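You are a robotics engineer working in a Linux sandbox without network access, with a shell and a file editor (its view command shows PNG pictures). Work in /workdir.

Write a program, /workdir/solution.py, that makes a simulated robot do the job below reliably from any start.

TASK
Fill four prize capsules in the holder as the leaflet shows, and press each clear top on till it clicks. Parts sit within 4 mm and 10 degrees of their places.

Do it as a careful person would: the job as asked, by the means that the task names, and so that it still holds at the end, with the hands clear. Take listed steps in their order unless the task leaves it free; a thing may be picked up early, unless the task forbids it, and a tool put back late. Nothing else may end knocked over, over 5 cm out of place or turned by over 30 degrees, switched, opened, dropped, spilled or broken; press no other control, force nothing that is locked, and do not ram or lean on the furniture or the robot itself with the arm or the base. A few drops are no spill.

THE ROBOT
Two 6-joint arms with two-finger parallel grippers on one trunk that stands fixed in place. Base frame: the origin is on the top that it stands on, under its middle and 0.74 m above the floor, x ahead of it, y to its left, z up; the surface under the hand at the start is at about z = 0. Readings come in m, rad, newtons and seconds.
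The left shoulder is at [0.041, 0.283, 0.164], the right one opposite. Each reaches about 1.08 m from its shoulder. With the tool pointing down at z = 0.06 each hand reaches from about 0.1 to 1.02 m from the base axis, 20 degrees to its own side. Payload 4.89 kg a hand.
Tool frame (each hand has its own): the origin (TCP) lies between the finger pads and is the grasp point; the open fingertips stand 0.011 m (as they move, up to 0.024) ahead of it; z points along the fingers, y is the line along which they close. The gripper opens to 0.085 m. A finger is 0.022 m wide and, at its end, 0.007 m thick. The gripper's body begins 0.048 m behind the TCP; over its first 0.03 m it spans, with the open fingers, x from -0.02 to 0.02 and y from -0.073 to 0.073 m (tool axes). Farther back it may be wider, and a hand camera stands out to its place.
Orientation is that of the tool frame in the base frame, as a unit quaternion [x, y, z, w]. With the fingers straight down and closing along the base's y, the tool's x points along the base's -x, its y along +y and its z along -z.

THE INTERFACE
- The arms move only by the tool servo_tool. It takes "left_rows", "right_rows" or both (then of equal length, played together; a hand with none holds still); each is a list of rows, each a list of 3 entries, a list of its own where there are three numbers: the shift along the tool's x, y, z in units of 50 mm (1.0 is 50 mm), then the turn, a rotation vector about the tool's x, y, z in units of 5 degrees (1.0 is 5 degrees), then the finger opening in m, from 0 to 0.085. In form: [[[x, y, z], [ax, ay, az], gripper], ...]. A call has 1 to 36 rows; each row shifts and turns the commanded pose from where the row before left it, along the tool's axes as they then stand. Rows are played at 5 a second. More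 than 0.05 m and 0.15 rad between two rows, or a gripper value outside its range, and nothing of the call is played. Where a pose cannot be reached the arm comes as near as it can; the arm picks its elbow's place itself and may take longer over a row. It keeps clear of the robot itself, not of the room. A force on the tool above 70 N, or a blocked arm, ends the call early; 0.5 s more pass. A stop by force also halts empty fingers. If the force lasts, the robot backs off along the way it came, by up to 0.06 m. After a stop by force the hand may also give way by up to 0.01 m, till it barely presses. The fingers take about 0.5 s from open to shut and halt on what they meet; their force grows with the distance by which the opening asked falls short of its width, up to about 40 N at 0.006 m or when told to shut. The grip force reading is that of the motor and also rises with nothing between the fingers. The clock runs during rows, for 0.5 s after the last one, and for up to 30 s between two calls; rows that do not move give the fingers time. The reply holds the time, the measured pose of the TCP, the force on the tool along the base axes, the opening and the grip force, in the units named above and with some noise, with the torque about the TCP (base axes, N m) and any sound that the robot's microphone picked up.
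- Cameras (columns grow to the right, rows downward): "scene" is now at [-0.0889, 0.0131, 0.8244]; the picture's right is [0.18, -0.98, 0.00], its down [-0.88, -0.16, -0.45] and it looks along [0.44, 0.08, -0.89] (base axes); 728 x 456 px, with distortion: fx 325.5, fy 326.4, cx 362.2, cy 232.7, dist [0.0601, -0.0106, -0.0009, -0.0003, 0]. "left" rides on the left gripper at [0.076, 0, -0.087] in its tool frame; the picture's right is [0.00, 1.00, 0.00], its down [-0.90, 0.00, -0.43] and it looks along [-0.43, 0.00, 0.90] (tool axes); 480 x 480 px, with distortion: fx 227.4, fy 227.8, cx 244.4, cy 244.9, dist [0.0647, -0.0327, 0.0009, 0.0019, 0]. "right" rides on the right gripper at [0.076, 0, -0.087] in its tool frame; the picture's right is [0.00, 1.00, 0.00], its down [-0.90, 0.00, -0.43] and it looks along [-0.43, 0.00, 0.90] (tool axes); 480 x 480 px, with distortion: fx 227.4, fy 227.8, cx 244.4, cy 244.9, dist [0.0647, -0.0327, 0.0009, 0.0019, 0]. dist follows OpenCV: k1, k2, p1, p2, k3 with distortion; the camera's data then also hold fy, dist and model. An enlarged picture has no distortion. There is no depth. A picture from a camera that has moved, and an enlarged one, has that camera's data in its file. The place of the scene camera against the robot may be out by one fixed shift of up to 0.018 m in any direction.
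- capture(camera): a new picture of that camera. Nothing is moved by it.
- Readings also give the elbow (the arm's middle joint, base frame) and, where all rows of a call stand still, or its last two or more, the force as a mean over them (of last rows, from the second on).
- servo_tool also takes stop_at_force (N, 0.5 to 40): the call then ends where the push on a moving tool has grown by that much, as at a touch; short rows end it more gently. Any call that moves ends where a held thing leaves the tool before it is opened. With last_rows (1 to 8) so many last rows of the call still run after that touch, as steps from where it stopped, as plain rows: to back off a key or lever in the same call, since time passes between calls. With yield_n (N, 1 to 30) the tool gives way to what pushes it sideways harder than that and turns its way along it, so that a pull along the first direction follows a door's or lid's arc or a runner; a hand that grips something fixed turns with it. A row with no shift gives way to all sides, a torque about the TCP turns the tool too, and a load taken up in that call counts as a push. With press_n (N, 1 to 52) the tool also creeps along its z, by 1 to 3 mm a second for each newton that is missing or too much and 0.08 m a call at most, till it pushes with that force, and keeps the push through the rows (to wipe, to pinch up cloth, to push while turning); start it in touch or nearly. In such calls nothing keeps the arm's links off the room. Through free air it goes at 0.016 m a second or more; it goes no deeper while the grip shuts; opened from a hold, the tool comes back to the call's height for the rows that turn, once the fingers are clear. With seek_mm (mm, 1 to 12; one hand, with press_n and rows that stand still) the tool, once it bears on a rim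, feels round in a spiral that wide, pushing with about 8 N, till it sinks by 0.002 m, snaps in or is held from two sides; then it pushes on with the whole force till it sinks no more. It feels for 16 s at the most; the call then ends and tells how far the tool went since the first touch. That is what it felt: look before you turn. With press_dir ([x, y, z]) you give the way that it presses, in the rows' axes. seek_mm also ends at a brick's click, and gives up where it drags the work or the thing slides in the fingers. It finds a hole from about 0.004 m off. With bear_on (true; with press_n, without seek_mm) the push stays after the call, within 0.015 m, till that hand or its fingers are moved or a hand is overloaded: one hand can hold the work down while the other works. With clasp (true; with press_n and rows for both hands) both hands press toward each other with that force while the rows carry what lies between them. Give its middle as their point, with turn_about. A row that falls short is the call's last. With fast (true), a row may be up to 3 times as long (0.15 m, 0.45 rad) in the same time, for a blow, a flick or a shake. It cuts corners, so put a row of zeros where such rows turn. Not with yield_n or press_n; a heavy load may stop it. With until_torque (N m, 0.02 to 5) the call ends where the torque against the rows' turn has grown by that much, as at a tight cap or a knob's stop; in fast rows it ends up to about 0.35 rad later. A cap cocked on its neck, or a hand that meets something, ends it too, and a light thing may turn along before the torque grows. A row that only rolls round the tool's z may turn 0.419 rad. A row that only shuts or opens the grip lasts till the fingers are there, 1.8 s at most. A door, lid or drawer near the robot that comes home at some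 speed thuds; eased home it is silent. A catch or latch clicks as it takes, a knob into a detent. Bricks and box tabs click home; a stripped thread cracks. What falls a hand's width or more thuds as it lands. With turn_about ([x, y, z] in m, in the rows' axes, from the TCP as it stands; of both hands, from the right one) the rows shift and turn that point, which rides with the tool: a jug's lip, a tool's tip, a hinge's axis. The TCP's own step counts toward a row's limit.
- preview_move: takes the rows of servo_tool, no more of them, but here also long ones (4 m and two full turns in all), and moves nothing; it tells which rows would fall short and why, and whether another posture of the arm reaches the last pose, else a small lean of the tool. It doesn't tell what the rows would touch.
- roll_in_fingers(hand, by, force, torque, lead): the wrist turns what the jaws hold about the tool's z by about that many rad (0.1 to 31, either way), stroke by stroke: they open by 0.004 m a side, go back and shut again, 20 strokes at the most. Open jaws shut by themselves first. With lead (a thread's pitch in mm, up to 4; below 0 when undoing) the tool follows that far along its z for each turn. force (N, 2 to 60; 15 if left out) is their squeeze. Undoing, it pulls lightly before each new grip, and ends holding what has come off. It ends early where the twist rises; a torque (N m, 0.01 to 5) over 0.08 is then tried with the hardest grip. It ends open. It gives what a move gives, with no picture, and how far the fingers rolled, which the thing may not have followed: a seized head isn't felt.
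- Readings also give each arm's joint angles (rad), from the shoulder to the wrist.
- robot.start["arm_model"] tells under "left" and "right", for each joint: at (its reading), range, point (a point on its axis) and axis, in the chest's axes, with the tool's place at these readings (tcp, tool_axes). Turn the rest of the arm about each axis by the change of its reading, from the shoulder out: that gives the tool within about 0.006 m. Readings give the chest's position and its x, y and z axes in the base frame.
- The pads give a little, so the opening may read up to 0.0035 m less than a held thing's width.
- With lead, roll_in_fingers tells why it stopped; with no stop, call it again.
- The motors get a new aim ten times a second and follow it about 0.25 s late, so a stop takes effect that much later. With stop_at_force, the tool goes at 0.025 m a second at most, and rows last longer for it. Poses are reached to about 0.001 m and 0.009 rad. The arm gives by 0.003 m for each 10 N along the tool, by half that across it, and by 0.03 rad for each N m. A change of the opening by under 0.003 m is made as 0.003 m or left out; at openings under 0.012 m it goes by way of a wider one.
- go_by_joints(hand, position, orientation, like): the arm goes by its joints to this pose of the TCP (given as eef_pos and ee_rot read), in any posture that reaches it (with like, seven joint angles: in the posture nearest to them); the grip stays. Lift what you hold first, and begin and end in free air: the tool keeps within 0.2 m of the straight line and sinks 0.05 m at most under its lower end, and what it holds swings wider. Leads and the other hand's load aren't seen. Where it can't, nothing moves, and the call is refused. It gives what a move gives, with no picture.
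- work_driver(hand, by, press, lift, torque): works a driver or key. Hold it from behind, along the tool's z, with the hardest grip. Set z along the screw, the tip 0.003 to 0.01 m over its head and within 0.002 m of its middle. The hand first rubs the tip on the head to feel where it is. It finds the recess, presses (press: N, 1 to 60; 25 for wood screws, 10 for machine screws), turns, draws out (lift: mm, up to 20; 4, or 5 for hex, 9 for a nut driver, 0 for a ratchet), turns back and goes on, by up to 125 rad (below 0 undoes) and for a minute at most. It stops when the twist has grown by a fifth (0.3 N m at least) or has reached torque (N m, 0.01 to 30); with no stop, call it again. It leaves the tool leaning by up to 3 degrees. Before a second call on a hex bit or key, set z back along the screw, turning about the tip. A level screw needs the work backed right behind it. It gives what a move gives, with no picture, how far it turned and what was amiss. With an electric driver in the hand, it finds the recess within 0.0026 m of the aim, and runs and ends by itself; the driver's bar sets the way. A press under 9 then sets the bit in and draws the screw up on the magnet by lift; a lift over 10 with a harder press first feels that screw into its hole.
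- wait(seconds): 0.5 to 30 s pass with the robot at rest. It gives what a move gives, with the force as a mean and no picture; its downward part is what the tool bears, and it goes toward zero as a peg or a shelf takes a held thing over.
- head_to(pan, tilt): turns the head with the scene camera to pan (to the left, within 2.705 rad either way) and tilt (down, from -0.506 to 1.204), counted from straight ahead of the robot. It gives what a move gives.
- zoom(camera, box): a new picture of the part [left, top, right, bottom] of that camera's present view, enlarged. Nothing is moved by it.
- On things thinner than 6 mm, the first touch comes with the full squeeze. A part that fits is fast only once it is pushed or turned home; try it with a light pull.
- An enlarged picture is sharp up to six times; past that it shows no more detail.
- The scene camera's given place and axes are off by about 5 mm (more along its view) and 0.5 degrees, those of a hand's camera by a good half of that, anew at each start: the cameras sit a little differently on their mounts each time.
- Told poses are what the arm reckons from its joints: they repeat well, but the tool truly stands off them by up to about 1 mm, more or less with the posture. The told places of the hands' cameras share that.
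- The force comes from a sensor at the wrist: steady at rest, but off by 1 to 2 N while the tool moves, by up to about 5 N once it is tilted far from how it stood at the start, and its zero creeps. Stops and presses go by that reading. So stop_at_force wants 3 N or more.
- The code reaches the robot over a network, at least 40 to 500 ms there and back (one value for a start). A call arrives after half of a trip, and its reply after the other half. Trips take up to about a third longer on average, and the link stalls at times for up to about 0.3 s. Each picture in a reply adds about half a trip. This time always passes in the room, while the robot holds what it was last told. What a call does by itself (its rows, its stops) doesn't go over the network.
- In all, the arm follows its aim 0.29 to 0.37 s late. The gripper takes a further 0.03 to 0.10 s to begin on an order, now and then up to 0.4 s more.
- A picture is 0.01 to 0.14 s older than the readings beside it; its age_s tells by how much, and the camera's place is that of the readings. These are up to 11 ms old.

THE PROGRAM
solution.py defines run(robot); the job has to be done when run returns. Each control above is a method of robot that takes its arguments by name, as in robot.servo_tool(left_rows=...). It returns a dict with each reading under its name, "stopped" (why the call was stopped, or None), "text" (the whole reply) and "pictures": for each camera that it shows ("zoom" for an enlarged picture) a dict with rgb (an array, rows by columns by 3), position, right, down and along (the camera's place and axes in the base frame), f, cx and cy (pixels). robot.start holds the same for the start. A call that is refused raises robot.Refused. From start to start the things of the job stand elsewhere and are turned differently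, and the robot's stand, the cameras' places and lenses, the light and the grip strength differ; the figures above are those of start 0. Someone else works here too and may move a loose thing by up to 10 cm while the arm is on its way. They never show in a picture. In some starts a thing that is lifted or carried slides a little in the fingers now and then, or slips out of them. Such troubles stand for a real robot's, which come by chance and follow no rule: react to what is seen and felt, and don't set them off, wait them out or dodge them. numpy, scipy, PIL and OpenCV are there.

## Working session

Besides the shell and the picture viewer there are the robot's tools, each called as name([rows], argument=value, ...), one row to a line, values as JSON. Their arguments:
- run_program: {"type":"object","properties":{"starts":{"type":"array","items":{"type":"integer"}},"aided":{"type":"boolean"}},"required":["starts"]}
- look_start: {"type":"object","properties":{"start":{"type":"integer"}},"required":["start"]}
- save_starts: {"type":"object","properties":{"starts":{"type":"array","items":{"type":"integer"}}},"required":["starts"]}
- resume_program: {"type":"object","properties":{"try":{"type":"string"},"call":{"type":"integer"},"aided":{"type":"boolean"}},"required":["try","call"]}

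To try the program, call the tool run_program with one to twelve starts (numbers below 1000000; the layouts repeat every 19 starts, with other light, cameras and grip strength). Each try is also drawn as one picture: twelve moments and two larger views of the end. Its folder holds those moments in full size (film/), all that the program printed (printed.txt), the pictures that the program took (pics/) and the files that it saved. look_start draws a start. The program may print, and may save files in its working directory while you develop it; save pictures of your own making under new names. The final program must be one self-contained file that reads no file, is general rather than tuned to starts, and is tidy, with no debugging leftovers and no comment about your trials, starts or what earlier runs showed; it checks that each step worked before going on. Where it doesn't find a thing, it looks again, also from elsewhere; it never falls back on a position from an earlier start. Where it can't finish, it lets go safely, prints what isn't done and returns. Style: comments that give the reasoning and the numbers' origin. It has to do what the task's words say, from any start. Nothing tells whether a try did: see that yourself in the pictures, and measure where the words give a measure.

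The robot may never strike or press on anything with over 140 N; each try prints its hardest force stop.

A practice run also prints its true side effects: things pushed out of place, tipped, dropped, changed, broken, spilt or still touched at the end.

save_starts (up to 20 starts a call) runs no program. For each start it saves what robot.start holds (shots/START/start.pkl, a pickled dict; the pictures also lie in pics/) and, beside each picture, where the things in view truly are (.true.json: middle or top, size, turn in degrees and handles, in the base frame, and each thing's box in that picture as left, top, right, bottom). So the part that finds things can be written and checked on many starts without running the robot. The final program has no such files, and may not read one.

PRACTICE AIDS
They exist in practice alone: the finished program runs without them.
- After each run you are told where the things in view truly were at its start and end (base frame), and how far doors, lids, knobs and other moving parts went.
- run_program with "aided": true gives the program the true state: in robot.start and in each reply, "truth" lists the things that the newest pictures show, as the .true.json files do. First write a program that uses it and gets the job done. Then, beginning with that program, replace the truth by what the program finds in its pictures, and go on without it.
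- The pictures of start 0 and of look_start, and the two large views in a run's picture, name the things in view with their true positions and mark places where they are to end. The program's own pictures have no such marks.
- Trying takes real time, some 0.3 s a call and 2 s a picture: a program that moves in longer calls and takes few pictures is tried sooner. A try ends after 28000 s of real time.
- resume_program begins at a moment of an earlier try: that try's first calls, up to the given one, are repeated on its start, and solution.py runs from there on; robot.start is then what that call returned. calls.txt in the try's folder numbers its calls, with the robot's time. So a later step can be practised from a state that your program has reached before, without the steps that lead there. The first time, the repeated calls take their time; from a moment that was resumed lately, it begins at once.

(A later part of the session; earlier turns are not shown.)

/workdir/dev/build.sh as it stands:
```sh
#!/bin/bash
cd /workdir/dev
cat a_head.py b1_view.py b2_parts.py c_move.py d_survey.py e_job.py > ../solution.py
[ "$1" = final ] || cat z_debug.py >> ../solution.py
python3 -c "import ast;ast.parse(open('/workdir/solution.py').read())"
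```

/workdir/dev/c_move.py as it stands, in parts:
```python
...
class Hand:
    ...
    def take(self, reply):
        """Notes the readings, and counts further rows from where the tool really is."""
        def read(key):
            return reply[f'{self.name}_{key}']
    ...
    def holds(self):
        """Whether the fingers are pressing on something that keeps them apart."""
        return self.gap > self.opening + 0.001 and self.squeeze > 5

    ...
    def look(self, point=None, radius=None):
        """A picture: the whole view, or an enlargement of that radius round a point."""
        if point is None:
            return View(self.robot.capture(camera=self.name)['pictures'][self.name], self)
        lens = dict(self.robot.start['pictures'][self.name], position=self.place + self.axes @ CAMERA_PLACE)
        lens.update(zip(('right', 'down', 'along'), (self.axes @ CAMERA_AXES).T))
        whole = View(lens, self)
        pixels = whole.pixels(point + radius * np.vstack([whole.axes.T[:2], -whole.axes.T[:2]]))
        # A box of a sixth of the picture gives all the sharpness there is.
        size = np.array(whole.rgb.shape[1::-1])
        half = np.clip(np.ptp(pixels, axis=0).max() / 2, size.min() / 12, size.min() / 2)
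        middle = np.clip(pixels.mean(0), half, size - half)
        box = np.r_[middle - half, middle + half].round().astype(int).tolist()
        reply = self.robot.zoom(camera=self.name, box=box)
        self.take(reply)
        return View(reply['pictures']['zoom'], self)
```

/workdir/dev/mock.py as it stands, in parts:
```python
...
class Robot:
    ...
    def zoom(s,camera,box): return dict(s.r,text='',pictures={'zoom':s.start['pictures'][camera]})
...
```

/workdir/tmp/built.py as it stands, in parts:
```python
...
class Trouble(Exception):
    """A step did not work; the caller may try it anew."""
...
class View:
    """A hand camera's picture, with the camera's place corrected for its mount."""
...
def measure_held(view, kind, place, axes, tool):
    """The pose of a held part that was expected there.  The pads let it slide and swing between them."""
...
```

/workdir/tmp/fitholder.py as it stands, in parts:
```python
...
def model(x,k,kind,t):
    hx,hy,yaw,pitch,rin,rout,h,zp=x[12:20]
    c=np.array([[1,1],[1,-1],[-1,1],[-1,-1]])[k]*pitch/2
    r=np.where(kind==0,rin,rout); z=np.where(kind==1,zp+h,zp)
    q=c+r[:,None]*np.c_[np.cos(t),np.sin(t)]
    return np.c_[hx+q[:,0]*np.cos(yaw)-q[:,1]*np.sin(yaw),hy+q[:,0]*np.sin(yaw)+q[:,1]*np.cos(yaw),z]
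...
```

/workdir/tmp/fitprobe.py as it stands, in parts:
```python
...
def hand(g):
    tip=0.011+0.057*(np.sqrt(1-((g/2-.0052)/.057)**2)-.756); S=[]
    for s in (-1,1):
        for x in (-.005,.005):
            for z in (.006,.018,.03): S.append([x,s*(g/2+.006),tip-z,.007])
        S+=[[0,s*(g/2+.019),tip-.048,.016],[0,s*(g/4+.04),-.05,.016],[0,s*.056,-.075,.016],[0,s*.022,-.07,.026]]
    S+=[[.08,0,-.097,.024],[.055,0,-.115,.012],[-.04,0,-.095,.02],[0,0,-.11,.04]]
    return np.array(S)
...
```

```bash
cd /workdir; cat dev/e_job.py
```

```text
# ------------------------------------------------------------------ the job

YAWS = np.radians(np.arange(-270, 271, 10))
HOVER = 0.05        # this far short of a grip the part is in the middle of the camera's view
CARRY = 0.042       # the height of a carried part's foot: just over the cups in the holder
LIP = PLATE_TOP + CUP_HEIGHT

# The end is the hand's (yaw, pitch) when it lets go; with no yaw the part goes to the table.
Plan = collections.namedtuple('Plan', 'cost hand grip end')


def in_sight(slant, distance):
    """The point of the tool frame at that distance from the camera and that angle to the fingers."""
    return CAMERA_PLACE + distance * np.array([-np.sin(slant), 0.0, np.cos(slant)])


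def open_for(thing):
    """An opening that leaves about 6 mm on each side."""
    return thing.model.width + 0.013


def off_middle(thing, closing):
    """How far along that closing line the thing's middle lies from halfway between the pads."""
    extent = thing.model.points @ (closing @ thing.axes)
    return -(extent.max() + extent.min()) / 2


def grip_pose(thing, floor, reach, yaw, pitch):
    """The pose whose fingertips go past the thing's waist by that reach, if the floor allows.

    A leaning finger dips a corner; the thing is then taken nearer to that corner.
    """
    waist = thing.place + thing.model.waist * thing.axes[:, 2]
    height, dip, level = waist[2] - floor - 0.0018, abs(np.sin(pitch)), np.cos(pitch)
    corner = min(0.011, (height - 0.001 * level) / (dip + 1e-9))
    reach = min(reach, (height - corner * dip) / level)
    return pose_with(np.array([np.sign(pitch) * (corner - 0.011), off_middle(thing, heading(yaw + np.pi / 2)),
                               fingertip(thing.model.width) - reach]), waist, yaw, pitch)


def square_yaws(kind, axes):
    """The hand's yaws at which the pads sit square on a part with these axes."""
    if kind not in PRIZES:
        return YAWS
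    # The heart is narrowest along its axis and across its slanting sides.
    angles = {'heart': (90, 42, 138, 0), 'die': (0, 90)}.get(kind, (18, 54, 90, 126, 162))
    yaws = yaw_of(axes) + np.radians(angles)
    if abs(axes[2, 2]) < 0.5:       # on edge: closing along its face, so that it can be rolled flat
        yaws = np.arctan2(axes[1, 2:], axes[0, 2:])
    yaws = (yaws + np.pi * np.arange(-3, 3)[:, None]).ravel()
    return yaws[abs(yaws) < 4.8]


class Job:
    """The leaflet's steps.  Only one arm is out at a time, and the other one parked."""

    def __init__(self, robot):
        self.robot, self.table = robot, Table(robot)
        self.hand = self.table.hands[0]
        self.misses = []        # things that were not there when looked at from close by
        self.cups = {}          # how far each cup stands from the middle of its ring

    def use(self, hand):
        if hand is not self.hand:
            self.hand.park()
            self.hand = hand
        return hand

    # -------------------------------------------------------------- looking about

    def view_pose(self, point, slant, distance, gap, yaw=None, pitch=0.0):
        """A free pose with that point in plain sight, as near to that yaw and pitch as can be."""
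        hand = self.hand
        poses = np.array([pose_with(in_sight(slant, distance), point, each, lean)
                          for each in YAWS for lean in pitch + np.array([0, 0.2, -0.2, 0.4, -0.4])])
        cost = (hand.choice(poses, gap) + abs(poses[:, 3] - (hand.pose[3] if yaw is None else yaw))
                + 4 * abs(poses[:, 4] - pitch))
        rays = np.linspace(point, poses[:, :3] + tool_axes(poses) @ CAMERA_PLACE, 15, axis=1)
        cost += 6 * (np.minimum(to_mast(rays), self.table.to_leaflet(rays))[:, 3:].min(1) < 0.02)
        if np.isinf(cost.min()):
            raise Trouble(f'the {hand.name} hand cannot look at {np.round(point, 2)}')
        return poses[cost.argmin()]

    def views_from(self, poses):
        views = []
        for pose in poses:
            with contextlib.suppress(Trouble):      # the other views make up for one
                self.hand.travel(pose() if callable(pose) else pose, gap=0.085)
                views.append(self.hand.look())
        return views

    def survey(self, turn=0.0):
        """Whole pictures of the table, from four poses of each hand that keep over the leaflet."""
        views = []
        for hand in sorted(self.table.hands, key=lambda hand: hand is not self.hand):
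            self.use(hand)
            poses = np.array([[0.3, 0.4, 0.24, turn, 0.45], [0.47, 0.38, 0.27, turn, 0.2],
                              [0.44, 0.1, 0.27, turn, 0.2], [0.24, 0.14, 0.24, turn, 0.45]])
            seen = self.views_from(poses * [1, hand.side, 1, hand.side, 1])
            if not seen:
                raise Trouble(f'the {hand.name} hand cannot get over the table')
            if hand.grey is None:
                hand.grey = np.median([view.rgb[:FINGER_ROW] for view in seen], (0, 1, 2))
            views += seen
        return views

    def look_over(self, point, yaw=None):
        """A whole picture of the 15 cm round a point."""
        self.hand.travel(self.view_pose(np.r_[point[:2], 0.0], 0.12, 0.27, 0.085, yaw), gap=0.085)
        return self.hand.look()

    def comb(self):
        """Pictures from lower down and from other sides than those of the survey."""
        views = []
        for hand in sorted(self.table.hands, key=lambda hand: hand is not self.hand):
            self.use(hand)
            for x, y in ((0.2, 0.5), (0.45, 0.45), (0.4, 0.15), (0.15, 0.25), (0.0, 0.18), (0.12, 0.03)):
                with contextlib.suppress(Trouble):
                    views.append(self.look_over([x, hand.side * y], -hand.side * 1.2))
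        return views

    def calibrate(self):
        """Looks at the empty holder from four sides, to place it and to correct the camera."""
        hand, middle = self.hand, on_holder(self.table.holder, PLATE_TOP * UP)
        for turn in (0.0, 0.5):
            views = []
            for yaw, slant, pitch in ((-2.0, 0.1, 0.0), (-0.7, 0.22, 0.3), (0.6, 0.1, 0.0), (1.9, 0.22, 0.2)):
                with contextlib.suppress(Trouble):
                    hand.travel(self.view_pose(middle, slant, 0.2, 0.085, hand.side * (yaw + turn), pitch))
                    views.append(hand.look(middle, 0.1))
            if len(views) >= 3:
                holder, mount, share = fit_holder(views, self.table.holder)
                if share > 0.7:
                    hand.holder, hand.mount, self.table.holder = holder, mount, holder
                    return
        raise Trouble(f'the {hand.name} camera cannot be calibrated on the holder')

    def prepare(self):
        table, views = self.table, []
        for hand in table.hands:
            # The hands start over the leaflet: first up, then out to the sides.
            hand.play(np.r_[hand.place[:2], 0.36, 0.0, 0.0], hand.parking)
        for turn in (0.0, -0.5, 0.5):
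            views += self.survey(turn)
            chart = Chart(views, table)
            table.holder = chart.holder()
            table.leaflet = None if table.holder is None else chart.leaflet(table.holder)
            if table.leaflet is not None:
                break
        else:
            raise Trouble('the holder and the leaflet are not both to be seen')
        for hand in sorted(table.hands, key=lambda hand: hand is not self.hand):
            self.use(hand)
            self.calibrate()
        table.note([view.use_mount(view.hand.mount) for view in views])

    def find(self, kind, colour):
        """The likeliest thing of that kind, and of the tops the nearest to that ring."""
        ring = ring_middle(self.table.holder, colour)

        def belief(thing):
            doubts = sum(miss.kind == kind and length(miss.place - thing.place) < 0.02 for miss in self.misses)
            return min(thing.score, 0.8) * 0.6 ** doubts
        for search, least in ((None, 0.45), (self.survey, 0.3), (self.comb, 0.0)):
            if search:
                self.table.note(search())
            things = [thing for thing in self.table.loose if thing.kind == kind and belief(thing) > least]
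            if things:
                return max(things, key=lambda thing: belief(thing) - 0.3 * length(thing.place - ring))
        raise Trouble(f'no {kind} is to be seen')

    def inspect(self, thing):
        """Measures a loose thing from where the hand is."""
        table, kind = self.table, thing.kind
        view = self.hand.look(thing.place, thing.model.radius + 0.018)
        sight = measure(view, kind, thing.place, table.floor_under(kind, thing.place))
        if sight.quality < 0.45:
            table.loose.remove(thing)
            self.misses.append(thing)
            raise Trouble(f'the {kind} is not where it was seen')
        if kind in ('star', 'flower') and sight.axes[2, 2] > 0.9:
            turn = None if table.ring_at(sight.place) else loop_side(view, kind, sight)
            change = yaw_of(thing.axes) - yaw_of(sight.axes)
            if turn is None and thing.keyed and length(sight.place - thing.place) < 0.005:
                turn = change - wrapped(change, thing.model.period)
            thing.keyed = turn is not None
            sight = sight._replace(axes=sight.axes @ about_z(turn or 0.0))
        thing.place, thing.axes, thing.score = sight.place, sight.axes, 1.0
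        table.loose = [other for other in table.loose
                       if other is thing or length((other.place - thing.place)[:2]) > 0.015]
        return view

    # -------------------------------------------------------------- moving parts

    def grips(self, hand, thing, yaws, pitches, reach):
        """Poses for gripping a thing, and what each costs."""
        floor = thing.place[2] - thing.model.depth(thing.axes)
        poses = np.array([grip_pose(thing, floor, reach, yaw, pitch) for yaw in yaws for pitch in pitches])
        cost = sum(hand.choice(backed(poses, back), open_for(thing), thing) for back in (0, HOVER)) / 2
        # Changing arms takes time, and an arm works best on its own side.
        return poses, (cost + 0.3 * abs(poses[:, 3] - hand.pose[3]) + (hand is not self.hand)
                       + 12 * max(0.0, -hand.side * thing.place[1] - 0.05))

    def goal(self, hand, kind, colour):
        """Where the part's middle is let go over that ring.

        Open fingers don't fit into a cup: they hold a prize by its upper 6 mm and stop
        1.5 mm over the lip, from where it settles on the cup's floor.
        """
        half = MODELS[kind].depth(np.eye(3))
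        height = LIP + 0.0075 - half if kind in PRIZES else half + (TOP_SEAT if kind == 'top' else PLATE_TOP)
        shift = self.cups[colour] if kind == 'top' else 0.0
        return np.r_[ring_middle(hand.holder, colour)[:2] + shift, height]

    def direct_plan(self, hand, thing, colour):
        """An upright grip that takes the thing straight to its place."""
        kind, model = thing.kind, thing.model
        reach = 0.006 - model.depth(np.eye(3)) if kind in PRIZES else 0.0095
        grips, cost = self.grips(hand, thing, square_yaws(kind, thing.axes), [0.0], reach)
        yaws = square_yaws(kind, about_z(hand.holder[2]))
        tcp = self.goal(hand, kind, colour) + (grips[0, 2] - thing.place[2] + 0.002) * UP
        turns = yaws - grips[:, 3:4]
        cost = cost[:, None] + 0.2 * abs(turns) + hand.choice(
            np.array([np.r_[tcp, yaw, 0.0] for yaw in yaws]), open_for(thing), thing)
        if kind in PRIZES:
            miss = turns + yaw_of(thing.axes) - hand.holder[2]
            cost[abs(wrapped(miss, 2 * np.pi if thing.keyed else model.period)) > 0.01] = np.inf
        first, last = np.unravel_index(cost.argmin(), cost.shape)
        return Plan(cost.min(), hand, grips[first], (yaws[last], 0.0))

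    def aside_plan(self, hand, thing):
        """A grip, leaning if need be, to set the thing down in the open, rolled over if it is tumbled."""
        square = square_yaws(thing.kind, thing.axes)
        reach = 0.004 if thing.kind in PRIZES else 0.0095
        plans = []
        for yaws, extra in ((square, 0.0), (YAWS, 2.0)):
            grips, cost = self.grips(hand, thing, yaws, np.arange(-0.8, 0.81, 0.2), reach)
            cost = cost + extra + 4 * abs(grips[:, 4])
            plans.append(Plan(cost.min() + 8, hand, grips[cost.argmin()], (None, grips[cost.argmin(), 4])))
        if thing.axes[2, 2] < 0.5 and thing.place[2] - thing.model.depth(thing.axes) < 0.001:
            # Gripped at one lean and let go at the other, it turns by 75 degrees and tips the rest.
            for first, last in ((0.75, -0.55), (-0.55, 0.75)):
                grips, cost = self.grips(hand, thing, square, [first], 0.001)
                ends = tool_axes(np.column_stack([grips[:, :4], np.full(len(grips), last)]))
                rises = np.einsum('nj,nij,i->n', ends[:, 2], tool_axes(grips), thing.axes[:, 2])
                cost[rises < thing.axes[2, 2] + 0.5] = np.inf
                plans.append(Plan(cost.min(), hand, grips[cost.argmin()], (None, last)))
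        return min(plans, key=lambda plan: plan.cost)

    def approach(self, thing, colour):
        """Plans and looks by turns, till the hand hovers over the grip that it is going to take."""
        start = self.hand.pose
        for looks in range(7):
            plans = [self.aside_plan(hand, thing) for hand in self.table.hands]
            if colour and thing.axes[2, 2] > 0.9:
                plans += [self.direct_plan(hand, thing, colour) for hand in self.table.hands]
            plan = min(plans, key=lambda plan: plan.cost)
            if np.isinf(plan.cost):
                return None
            hand, hover = plan.hand, backed(plan.grip, HOVER)
            if looks in (1, 2) and not thing.keyed and thing.axes[2, 2] > 0.9:
                # The prize hides its own loop: look down on it from another side.
                hand, hover = self.hand, self.view_pose(thing.place, 0.2, 0.15, open_for(thing),
                                                        start[3] + (1.5 if looks == 1 else -1.5))
            elif looks and hand is self.hand and length((hand.pose - hover) / [0.01, 0.01, 0.01, 0.25, 0.1]) < 1:
                return plan
            self.use(hand).travel(hover, gap=open_for(thing))
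            self.inspect(thing)
        raise Trouble(f'the {thing.kind} does not look the same twice')

    def pick(self, thing, grip):
        hand, model = self.hand, thing.model
        hand.play(backed(grip, 0.036))
        if hand.land(grip) > 0.003:
            hand.failed.append(grip)
            raise Trouble(f'the fingers met something on their way to the {thing.kind}')
        hand.set_gap(model.width - 0.004)
        if not hand.holds() or not -0.004 < hand.gap - model.width < 0.008:
            raise Trouble(f'the fingers missed the {thing.kind}')
        rise = max(0.015, CARRY - (thing.place[2] - model.depth(thing.axes)))
        self.table.loose.remove(thing)
        thing.place, thing.axes = (thing.place - hand.place) @ hand.axes, hand.axes.T @ thing.axes
        thing.place[1] = off_middle(thing, np.array([0.0, 1.0, 0.0]))     # closing has centred it
        hand.load = thing
        lifts = np.array([raised(backed(hand.pose, back), rise - back * np.cos(grip[4])) for back in (0, 0.025, 0.05)])
        hand.play(raised(hand.pose, 0.006), lifts[(hand.room(lifts, hand.gap) > 0).argmax()], step=0.012)
        self.check_load()

    def check_load(self):
        """Makes sure that the part is still held, and measures how."""
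        hand, thing = self.hand, self.hand.load
        place, axes = hand.place + hand.axes @ thing.place, hand.axes @ thing.axes
        view = hand.holds() and hand.look(place, thing.model.radius + 0.012)
        if not hand.holds():
            raise Trouble(f'the {thing.kind} slipped out of the fingers')
        sight = measure_held(view, thing.kind, place, axes, hand.axes)
        if sight.quality > 0.45:
            thing.place, thing.axes = (sight.place - hand.place) @ hand.axes, hand.axes.T @ sight.axes

    def put(self, pose):
        """Lowers the load to that pose, or till it touches.  Returns how far short it ended."""
        self.hand.play(raised(pose, max(0.009, self.hand.place[2] - pose[2] - 0.005)), step=0.01)
        short = self.hand.land(pose)
        if not self.hand.holds():
            raise Trouble(f'the {self.hand.load.kind} slipped out of the fingers')
        return short

    def let_go(self):
        hand, thing = self.hand, self.hand.load
        thing.place, thing.axes, hand.load = hand.place + hand.axes @ thing.place, hand.axes @ thing.axes, None
        # It comes to rest on whichever side is nearest to lying flat.
        side = abs(thing.axes[2]).argmax()
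        down = thing.axes[:, side] * np.sign(thing.axes[2, side])
        thing.axes = Rotation.align_vectors([UP], [down])[0].as_matrix() @ thing.axes
        thing.place[2] = self.table.floor_under(thing.kind, thing.place) + thing.model.depth(thing.axes)
        self.table.loose.append(thing)
        hand.set_gap(hand.gap + (0.008 if thing.kind in PRIZES else 0.012))
        hand.withdraw(0.025 if hand.place[2] > 0.055 and thing.kind in PRIZES else HOVER)

    def set_aside(self, pitch):
        """Sets the load down at that lean, on an open spot from where it can be taken in any way."""
        hand, thing, table = self.hand, self.hand.load, self.table
        spots = GRID[::14, ::14].reshape(-1, 3)
        spots = spots[(table.to_things(spots) > 0.065) & (table.to_leaflet(spots) > 0.06) & (spots[:, 0] > 0.1)]
        far = length(spots[:, :2] - hand.place[:2]) + length(spots[:, :2] - table.holder[:2])
        hand.load = None
        choices = []
        for spot, distance in sorted(zip(spots, far), key=lambda entry: entry[1])[:80]:
            blocked = hand.room(np.array([np.r_[spot[:2], 0.025, yaw, 0.0] for yaw in YAWS[9:45:2]]), 0.064) < 0
            poses = np.array([pose_with(thing.place, spot, yaw, pitch) for yaw in YAWS])
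            axes = tool_axes(poses)
            lowest = fingertip(hand.gap) * np.cos(pitch) + 0.011 * abs(np.sin(pitch))
            poses[:, 2] = max(poses[0, 2] + thing.model.depth(axes[0] @ thing.axes) - 0.001, lowest + 0.001)
            cost = (hand.choice(poses, open_for(thing)) + hand.choice(backed(poses, HOVER), open_for(thing))
                    + hand.choice(raised(poses, CARRY), hand.gap) + 0.3 * abs(YAWS - hand.pose[3]))
            if thing.kind in PRIZES:
                cost += 0.6 * abs(wrapped(np.array([yaw_of(each @ thing.axes) for each in axes]) - table.holder[2]))
            choices.append((cost.min() + 8 * blocked.mean() + 8 * distance, poses[cost.argmin()]))
        hand.load = thing
        cost, pose = min(choices, key=lambda entry: entry[0], default=(np.inf, None))
        if np.isinf(cost):
            raise Trouble(f'there is no room to set the {thing.kind} down')
        hand.travel(raised(pose, CARRY))
        self.put(pose)
        self.let_go()

    def set_in(self, colour, yaw):
        """Puts the load in its place on that ring.  Returns False if it is held too crookedly."""
        hand, thing = self.hand, self.hand.load
        goal = self.goal(hand, thing.kind, colour)
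        hand.travel(pose_with(thing.place, np.r_[goal[:2], CARRY + thing.model.depth(np.eye(3))], yaw))
        self.check_load()
        if (hand.axes @ thing.axes)[2, 2] < np.cos(0.2):
            return False
        if thing.kind in PRIZES:
            yaw += wrapped(hand.holder[2] - yaw_of(hand.axes @ thing.axes), thing.model.period)
            pose = pose_with(thing.place, goal, yaw)
            pose[2] = LIP + 0.0015 + fingertip(hand.gap)
            self.put(pose)
        else:
            # Aimed a little too deep, it ends in touch even if it has slid in the fingers.
            self.put(pose_with(thing.place, goal - 0.0015 * UP, yaw))
        self.let_go()
        return True

    def bring(self, thing, colour=None):
        """Moves a thing to that ring, or to a better place on the table where that cannot be done at once."""
        plan = self.approach(thing, colour)
        if plan is None:
            others = [other for other in self.table.loose if other is not thing
                      and length(other.place - thing.place) < 0.09 and not self.table.ring_at(other.place)]
            if not colour or not others:
                raise Trouble(f'there is no way to grip the {thing.kind}')
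            self.bring(min(others, key=lambda other: length(other.place - thing.place)))
            return
        self.pick(thing, plan.grip)
        yaw, pitch = plan.end
        if yaw is None or not self.set_in(colour, yaw):
            self.set_aside(pitch)

    # -------------------------------------------------------------- the leaflet's steps
    # Each does what comes next for its part, and returns True once the result is checked.

    def cup_offset(self, view, colour):
        """How far the cup stands from the middle of its ring, or None if none stands upright there."""
        middle = ring_middle(self.hand.holder, colour) + CUP_HEIGHT / 2 * UP
        sight = fit_round(view, colour, middle, np.eye(3), 0.003 * np.eye(3)[:2], 0.03 * np.eye(3)[:2], (24, 12, 5, 3))
        return (sight.place - middle)[:2] if sight.quality > 0.5 and sight.axes[2, 2] > np.cos(0.1) else None

    def seat_cup(self, colour):
        cup = self.find(colour, colour)
        if self.table.ring_at(cup.place) == colour:
            self.hand.travel(self.view_pose(cup.place, 0.3, 0.15, self.hand.gap))
            offset = self.cup_offset(self.hand.look(cup.place, 0.036), colour)
            if offset is not None and length(offset) < 0.002:
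                self.table.loose.remove(cup)
                self.table.built[colour], self.cups[colour] = LIP, offset
                return True
        self.bring(cup, colour)
        return False

    def nudge(self, middle, offset, turn):
        """Drags a prize in its cup by bearing on it with the shut fingertips.

        They have 2 mm of play each way inside the lip.  The hand turns about its own axis,
        which swings the prize's offset round as well; the stroke allows for that.
        """
        hand, spin = self.hand, about_z(turn)[:2, :2]
        stroke = -2 * np.linalg.solve(np.eye(2) + spin, spin @ offset)
        stroke *= min(1.0, 0.004 / length(stroke))
        starts = np.array([np.r_[middle[:2] - stroke / 2, LIP + 0.008 + fingertip(0), yaw, 0.0] for yaw in YAWS])
        cost = (hand.choice(starts, 0.0) + hand.choice(starts + [0, 0, 0, turn, 0], 0.0)
                + abs(YAWS - hand.pose[3]))
        start = starts[cost.argmin()]
        hand.travel(start, gap=0.0)
        if hand.land(np.r_[start[:2], middle[2] + 0.0015 + fingertip(0), start[3:]]) < 0.003:
            hand.play(still=3, press_n=4)
            hand.play(hand.pose + np.r_[stroke, 0.0, turn, 0.0], step=0.002, press_n=4)
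        hand.play(np.r_[hand.pose[:2], start[2], hand.pose[3:]], step=0.01)

    def fill_cup(self, kind):
        colour = PRIZES[kind]
        prize = self.find(kind, colour)
        if self.table.ring_at(prize.place) != colour:
            self.bring(prize, colour)
            return False
        hand = self.hand
        ring = ring_middle(hand.holder, colour)
        for strokes in range(10):
            # From straight above, the ceiling lights would glare on the prize's face.
            hand.travel(self.view_pose(ring + 0.012 * UP, 0.25, 0.15, 0.0), gap=0.0)
            cup = self.cup_offset(self.inspect(prize), colour)
            if cup is not None:
                self.cups[colour] = cup
            offset = (prize.place - ring)[:2]
            turn = wrapped(hand.holder[2] - yaw_of(prize.axes), prize.model.period)
            if prize.axes[2, 2] < 0.9:
                raise Trouble(f'the {kind} lies tumbled in its cup')
            # Allowed are 4 mm and 10 degrees; the rest is kept for errors of measurement.
            leeway = 1.0 if strokes < 4 else 1.6
            if length(offset) < 0.0015 * leeway and abs(turn) < np.radians(4) * leeway:
                self.table.loose.remove(prize)
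                return True
            self.nudge(np.r_[ring[:2], prize.post()[2]], offset, turn)
        raise Trouble(f'the {kind} will not stay in the middle of its cup')

    def close_capsule(self, colour):
        top = self.find('top', colour)
        if self.table.ring_at(top.place) != colour:
            clicks = sum(hand.clicks for hand in self.table.hands)
            self.bring(top, colour)
            if self.table.ring_at(top.place) != colour:
                return False
        else:
            clicks = sum(hand.clicks for hand in self.table.hands)
        hand = self.hand
        apex = self.goal(hand, 'top', colour) + TOP_HEIGHT / 2 * UP
        poses = np.array([np.r_[apex + (0.012 + fingertip(0)) * UP, yaw, 0.0] for yaw in YAWS])
        above = poses[(hand.choice(poses, 0.0) + abs(YAWS - hand.pose[3])).argmin()]
        hand.travel(above, gap=0.0)
        hand.land(raised(above, -0.013))
        # A top that has caught on the cup's lip stands some 4 mm too high.
        if hand.place[2] - fingertip(0) < apex[2] + 0.002:
            for force in (15, 30, 42, 52):
                if sum(each.clicks for each in self.table.hands) == clicks:
                    hand.play(still=7, press_n=force)
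        hand.play(raised(above, 0.02), step=0.01)
        if sum(each.clicks for each in self.table.hands) == clicks:
            self.bring(top, colour)
            return False
        self.table.loose.remove(top)
        self.table.built[colour] = apex[2]
        return True

    def recover(self):
        """Lets go of what is held, gets clear, and looks what has become of the things near by."""
        hand = self.hand
        if hand.load is not None and hand.holds():
            with contextlib.suppress(Trouble):
                self.set_aside(hand.pose[4])
        if hand.load is not None and hand.holds():
            hand.land(raised(hand.pose, -hand.place[2]))
            self.let_go()
        hand.load = None
        point = hand.place
        if hand.opening > 0.01 and hand.place[2] < 0.05:
            hand.set_gap(min(0.085, hand.gap + 0.012))
        if hand.place[2] < 0.07:
            hand.withdraw(0.04)
        with contextlib.suppress(Trouble):
            self.table.note([self.look_over(point)])

    def persist(self, step, part):
        """Repeats a step till it is done, recovering from what goes wrong on the way."""
        for _ in range(14):
            try:
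                if step(part):
                    return
            except (Trouble, self.robot.Refused) as trouble:
                print(f'{part}: {trouble}')
                self.recover()
        raise Trouble('it did not work in 14 attempts')


def run(robot):
    job = Job(robot)
    steps = ([(job.seat_cup, colour, f'the {colour} cup on its ring') for colour in RINGS]
             + [(job.fill_cup, kind, f'the {kind} in the {colour} cup') for kind, colour in PRIZES.items()]
             + [(job.close_capsule, colour, f'a top clicked on the {colour} cup') for colour in RINGS])
    try:
        job.prepare()
        while steps:
            job.persist(*steps[0][:2])
            steps.pop(0)
        print('All four capsules are filled and closed.')
    except (Trouble, robot.Refused) as trouble:
        print(f'Stopped: {trouble}.  Not done: {"; ".join(words for _, _, words in steps)}.')
    with contextlib.suppress(Trouble, robot.Refused):
        job.hand.park()
```

```bash
cd /workdir; dev/build.sh; wc -l solution.py
```

```text
1632 solution.py
```

run_program(starts=[0,8,23], aided=true)

```text
start 0: the program ran to its end; ended at 41 s after 31 calls; force stops 0; side effects: none; picture: runs/018_start0/film.png
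truly, at the start (base frame, m): capsule cup middle [0.014, 0.16, 0.014], turned 38.0 degrees; dice prize middle [0.258, 0.254, 0.009], turned 103.0 degrees; capsule cup middle [0.251, 0.148, 0.014], turned -159.0 degrees; heart prize middle [0.346, -0.197, 0.008], turned 144.0 degrees; capsule cup middle [0.326, 0.294, 0.014], turned -175.0 degrees; flower prize middle [0.159, 0.264, 0.008], turned 149.0 degrees; capsule cup middle [0.368, 0.214, 0.014], turned -165.0 degrees; star prize middle [0.296, -0.173, 0.008], turned 168.0 degrees; capsule top middle [0.363, 0.094, 0.014], turned 176.0 degrees; capsule top middle [0.149, -0.266, 0.014], turned -32.0 degrees; capsule top middle [0.216, -0.165, 0.014], turned 127.0 degrees; capsule top middle [0.285, -0.274, 0.014], turned 176.0 degrees; leaflet middle [0.525, 0.01, 0.133], turned -91.0 degrees; twine reel middle [0.57, -0.48, 0.03], turned -100.0 degrees; twine reel middle [0.57, 0.48, 0.03], turned 180.0 degrees
truly, at the end (base frame, m): capsule cup middle [0.014, 0.16, 0.014], turned 38.0 degrees; dice prize middle [0.258, 0.254, 0.009], turned 103.0 degrees; capsule cup middle [0.251, 0.148, 0.014], turned -159.0 degrees; heart prize middle [0.346, -0.197, 0.008], turned 144.0 degrees; flower prize middle [0.159, 0.264, 0.008], turned 149.0 degrees; capsule cup middle [0.368, 0.214, 0.014], turned -165.0 degrees; star prize middle [0.296, -0.173, 0.008], turned 168.0 degrees; capsule top middle [0.363, 0.094, 0.014], turned 176.0 degrees; capsule top middle [0.149, -0.266, 0.014], turned -32.0 degrees; capsule top middle [0.216, -0.165, 0.014], turned 127.0 degrees; capsule top middle [0.285, -0.274, 0.014], turned 176.0 degrees; case cover middle [0.342, 0.688, 0.058], turned -90.0 degrees; leaflet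 middle [0.525, 0.01, 0.133], turned -91.0 degrees; twine reel middle [0.56, 0.59, 0.03], turned -140.0 degrees; twine reel middle [0.57, 0.48, 0.03], turned 180.0 degrees
Traceback (most recent call last):
  File "solution.py", line 1628, in run
    _run(_Robot(robot))
    ~~~~^^^^^^^^^^^^^^^
  File "solution.py", line 1502, in run
    job.prepare()
    ~~~~~~~~~~~^^
  File "solution.py", line 1145, in prepare
    self.calibrate()
    ~~~~~~~~~~~~~~^^
  File "solution.py", line 1121, in calibrate
    views.append(hand.look(middle, 0.1))
                 ~~~~~~~~~^^^^^^^^^^^^^
  File "solution.py", line 789, in look
    self.take(reply)
    ~~~~~~~~~^^^^^^^
  File "solution.py", line 627, in take
    self.place = np.array(read('eef_pos'))
                          ~~~~^^^^^^^^^^^
  File "solution.py", line 626, in read
    return reply[f'{self.name}_{key}']
           ~~~~~^^^^^^^^^^^^^^^^^^^^^^
KeyError: 'right_eef_pos'

[31 41s] end

start 8: the program ran to its end; ended at 42 s after 31 calls; force stops 0; side effects: none; picture: runs/018_start8/film.png
truly, at the start (base frame, m): capsule cup middle [0.343, 0.021, 0.014], turned 48.0 degrees; dice prize middle [0.179, 0.119, 0.009], turned 175.0 degrees; capsule cup middle [0.258, 0.314, 0.014], turned -37.0 degrees; heart prize middle [0.362, -0.253, 0.008], turned 47.0 degrees; capsule cup middle [0.351, 0.114, 0.014], turned -2.0 degrees; flower prize middle [0.382, 0.223, 0.008], turned 168.0 degrees; capsule cup middle [0.269, 0.126, 0.014], turned -161.0 degrees; star prize middle [0.356, -0.146, 0.008], turned 65.0 degrees; capsule top middle [0.096, -0.003, 0.014], turned 41.0 degrees; capsule top middle [0.185, -0.408, 0.014], turned -1.0 degrees; capsule top middle [0.329, -0.403, 0.014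], turned 121.0 degrees; capsule top middle [0.075, -0.177, 0.014], turned 85.0 degrees; leaflet middle [0.512, -0.094, 0.133], turned -90.0 degrees; twine reel middle [0.57, -0.53, 0.03], turned -100.0 degrees
truly, at the end (base frame, m): capsule cup middle [0.343, 0.021, 0.014], turned 48.0 degrees; dice prize middle [0.179, 0.119, 0.009], turned 175.0 degrees; capsule cup middle [0.258, 0.314, 0.014], turned -37.0 degrees; heart prize middle [0.362, -0.253, 0.008], turned 47.0 degrees; capsule cup middle [0.351, 0.114, 0.014], turned -2.0 degrees; flower prize middle [0.382, 0.223, 0.008], turned 168.0 degrees; capsule cup middle [0.269, 0.126, 0.014], turned -161.0 degrees; star prize middle [0.356, -0.146, 0.008], turned 65.0 degrees; capsule top middle [0.096, -0.003, 0.014], turned 41.0 degrees; capsule top middle [0.185, -0.408, 0.014], turned -1.0 degrees; capsule top middle [0.329, -0.403, 0.014], turned 121.0 degrees; capsule top middle [0.075, -0.177, 0.014], turned 85.0 degrees; case cover middle [0.342, 0.638, 0.058], turned -90.0 degrees; leaflet middle [0.512, -0.094, 0.133], turned -90.0 degrees; twine reel middle [0.57, 0.43, 0.03], turned -180.0 degrees; taper insert middle [0.325, 0.9, 0.008], turned -90.0 degrees
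Traceback (most recent call last):
  File "solution.py", line 1628, in run
    _run(_Robot(robot))
    ~~~~^^^^^^^^^^^^^^^
  File "solution.py", line 1502, in run
    job.prepare()
    ~~~~~~~~~~~^^
  File "solution.py", line 1145, in prepare
    self.calibrate()
    ~~~~~~~~~~~~~~^^
  File "solution.py", line 1121, in calibrate
    views.append(hand.look(middle, 0.1))
                 ~~~~~~~~~^^^^^^^^^^^^^
  File "solution.py", line 789, in look
    self.take(reply)
    ~~~~~~~~~^^^^^^^
  File "solution.py", line 627, in take
    self.place = np.array(read('eef_pos'))
                          ~~~~^^^^^^^^^^^
  File "solution.py", line 626, in read
    return reply[f'{self.name}_{key}']
           ~~~~~^^^^^^^^^^^^^^^^^^^^^^
KeyError: 'right_eef_pos'

[31 41s] end

start 23: the program ran to its end; ended at 43 s after 31 calls; force stops 0; side effects: none; picture: runs/018_start23/film.png
truly, at the start (base frame, m): capsule cup middle [0.183, 0.156, 0.014], turned -159.0 degrees; dice prize middle [0.421, -0.012, 0.009], turned 134.0 degrees; capsule cup middle [0.297, 0.431, 0.014], turned 140.0 degrees; heart prize middle [0.1, -0.168, 0.008], turned -133.0 degrees; capsule cup middle [0.186, 0.029, 0.014], turned 117.0 degrees; flower prize middle [0.399, 0.117, 0.008], turned 49.0 degrees; capsule cup middle [0.237, 0.304, 0.014], turned 70.0 degrees; star prize middle [0.395, 0.055, 0.008], turned -27.0 degrees; capsule top middle [0.351, -0.234, 0.014], turned 142.0 degrees; capsule top middle [0.216, -0.187, 0.014], turned -23.0 degrees; capsule top middle [0.397, -0.107, 0.014], turned 122.0 degrees; capsule top middle [0.191, -0.075, 0.014], turned 153.0 degrees; leaflet middle [0.57, 0.105, 0.133], turned -86.0 degrees; twine reel middle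 [0.62, -0.38, 0.03], turned -100.0 degrees; twine reel middle [0.62, 0.58, 0.03], turned 180.0 degrees; twine reel middle [0.61, 0.69, 0.03], turned -140.0 degrees
truly, at the end (base frame, m): capsule cup middle [0.183, 0.156, 0.014], turned -159.0 degrees; dice prize middle [0.421, -0.012, 0.009], turned 134.0 degrees; capsule cup middle [0.297, 0.431, 0.014], turned 140.0 degrees; heart prize middle [0.1, -0.168, 0.008], turned -133.0 degrees; capsule cup middle [0.186, 0.029, 0.014], turned 117.0 degrees; flower prize middle [0.399, 0.117, 0.008], turned 49.0 degrees; capsule cup middle [0.237, 0.304, 0.014], turned 70.0 degrees; star prize middle [0.395, 0.055, 0.008], turned -27.0 degrees; capsule top middle [0.351, -0.234, 0.014], turned 142.0 degrees; capsule top middle [0.216, -0.187, 0.014], turned -23.0 degrees; capsule top middle [0.397, -0.107, 0.014], turned 122.0 degrees; capsule top middle [0.191, -0.075, 0.014], turned 153.0 degrees; leaflet middle [0.57, 0.105, 0.133], turned -86.0 degrees; case cover middle [0.392, 0.788, 0.058], turned -90.0 degrees; drip board middle [0.251, 0.81, 0.003], turned -90.0 degrees; twine reel middle [0.62, 0.58, 0.03], turned 180.0 degrees
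Traceback (most recent call last):
  File "solution.py", line 1628, in run
    _run(_Robot(robot))
    ~~~~^^^^^^^^^^^^^^^
  File "solution.py", line 1502, in run
    job.prepare()
    ~~~~~~~~~~~^^
  File "solution.py", line 1145, in prepare
    self.calibrate()
    ~~~~~~~~~~~~~~^^
  File "solution.py", line 1121, in calibrate
    views.append(hand.look(middle, 0.1))
                 ~~~~~~~~~^^^^^^^^^^^^^
  File "solution.py", line 789, in look
    self.take(reply)
    ~~~~~~~~~^^^^^^^
  File "solution.py", line 627, in take
    self.place = np.array(read('eef_pos'))
                          ~~~~^^^^^^^^^^^
  File "solution.py", line 626, in read
    return reply[f'{self.name}_{key}']
           ~~~~~^^^^^^^^^^^^^^^^^^^^^^
KeyError: 'right_eef_pos'

[31 42s] end
```

```bash
cd /workdir; python3 - <<'E'
import re
p='dev/c_move.py'; s=open(p).read()
s=s.replace("""        reply = self.robot.zoom(camera=self.name, box=box)
        self.take(reply)
        return View(reply['pictures']['zoom'], self)""","""        return View(self.robot.zoom(camera=self.name, box=box)['pictures']['zoom'], self)""")
open(p,'w').write(s)
p='dev/e_job.py'; s=open(p).read()
s=s.replace("""        view = hand.holds() and hand.look(place, thing.model.radius + 0.012)
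        if not hand.holds():
            raise Trouble(f'the {thing.kind} slipped out of the fingers')
        sight = measure_held(view, thing.kind, place, axes, hand.axes)
""","""        if not hand.holds():
            raise Trouble(f'the {thing.kind} slipped out of the fingers')
        sight = measure_held(hand.look(place, thing.model.radius + 0.012), thing.kind, place, axes, hand.axes)
""")
open(p,'w').write(s)
E
dev/build.sh
```

```text
(no output)
```

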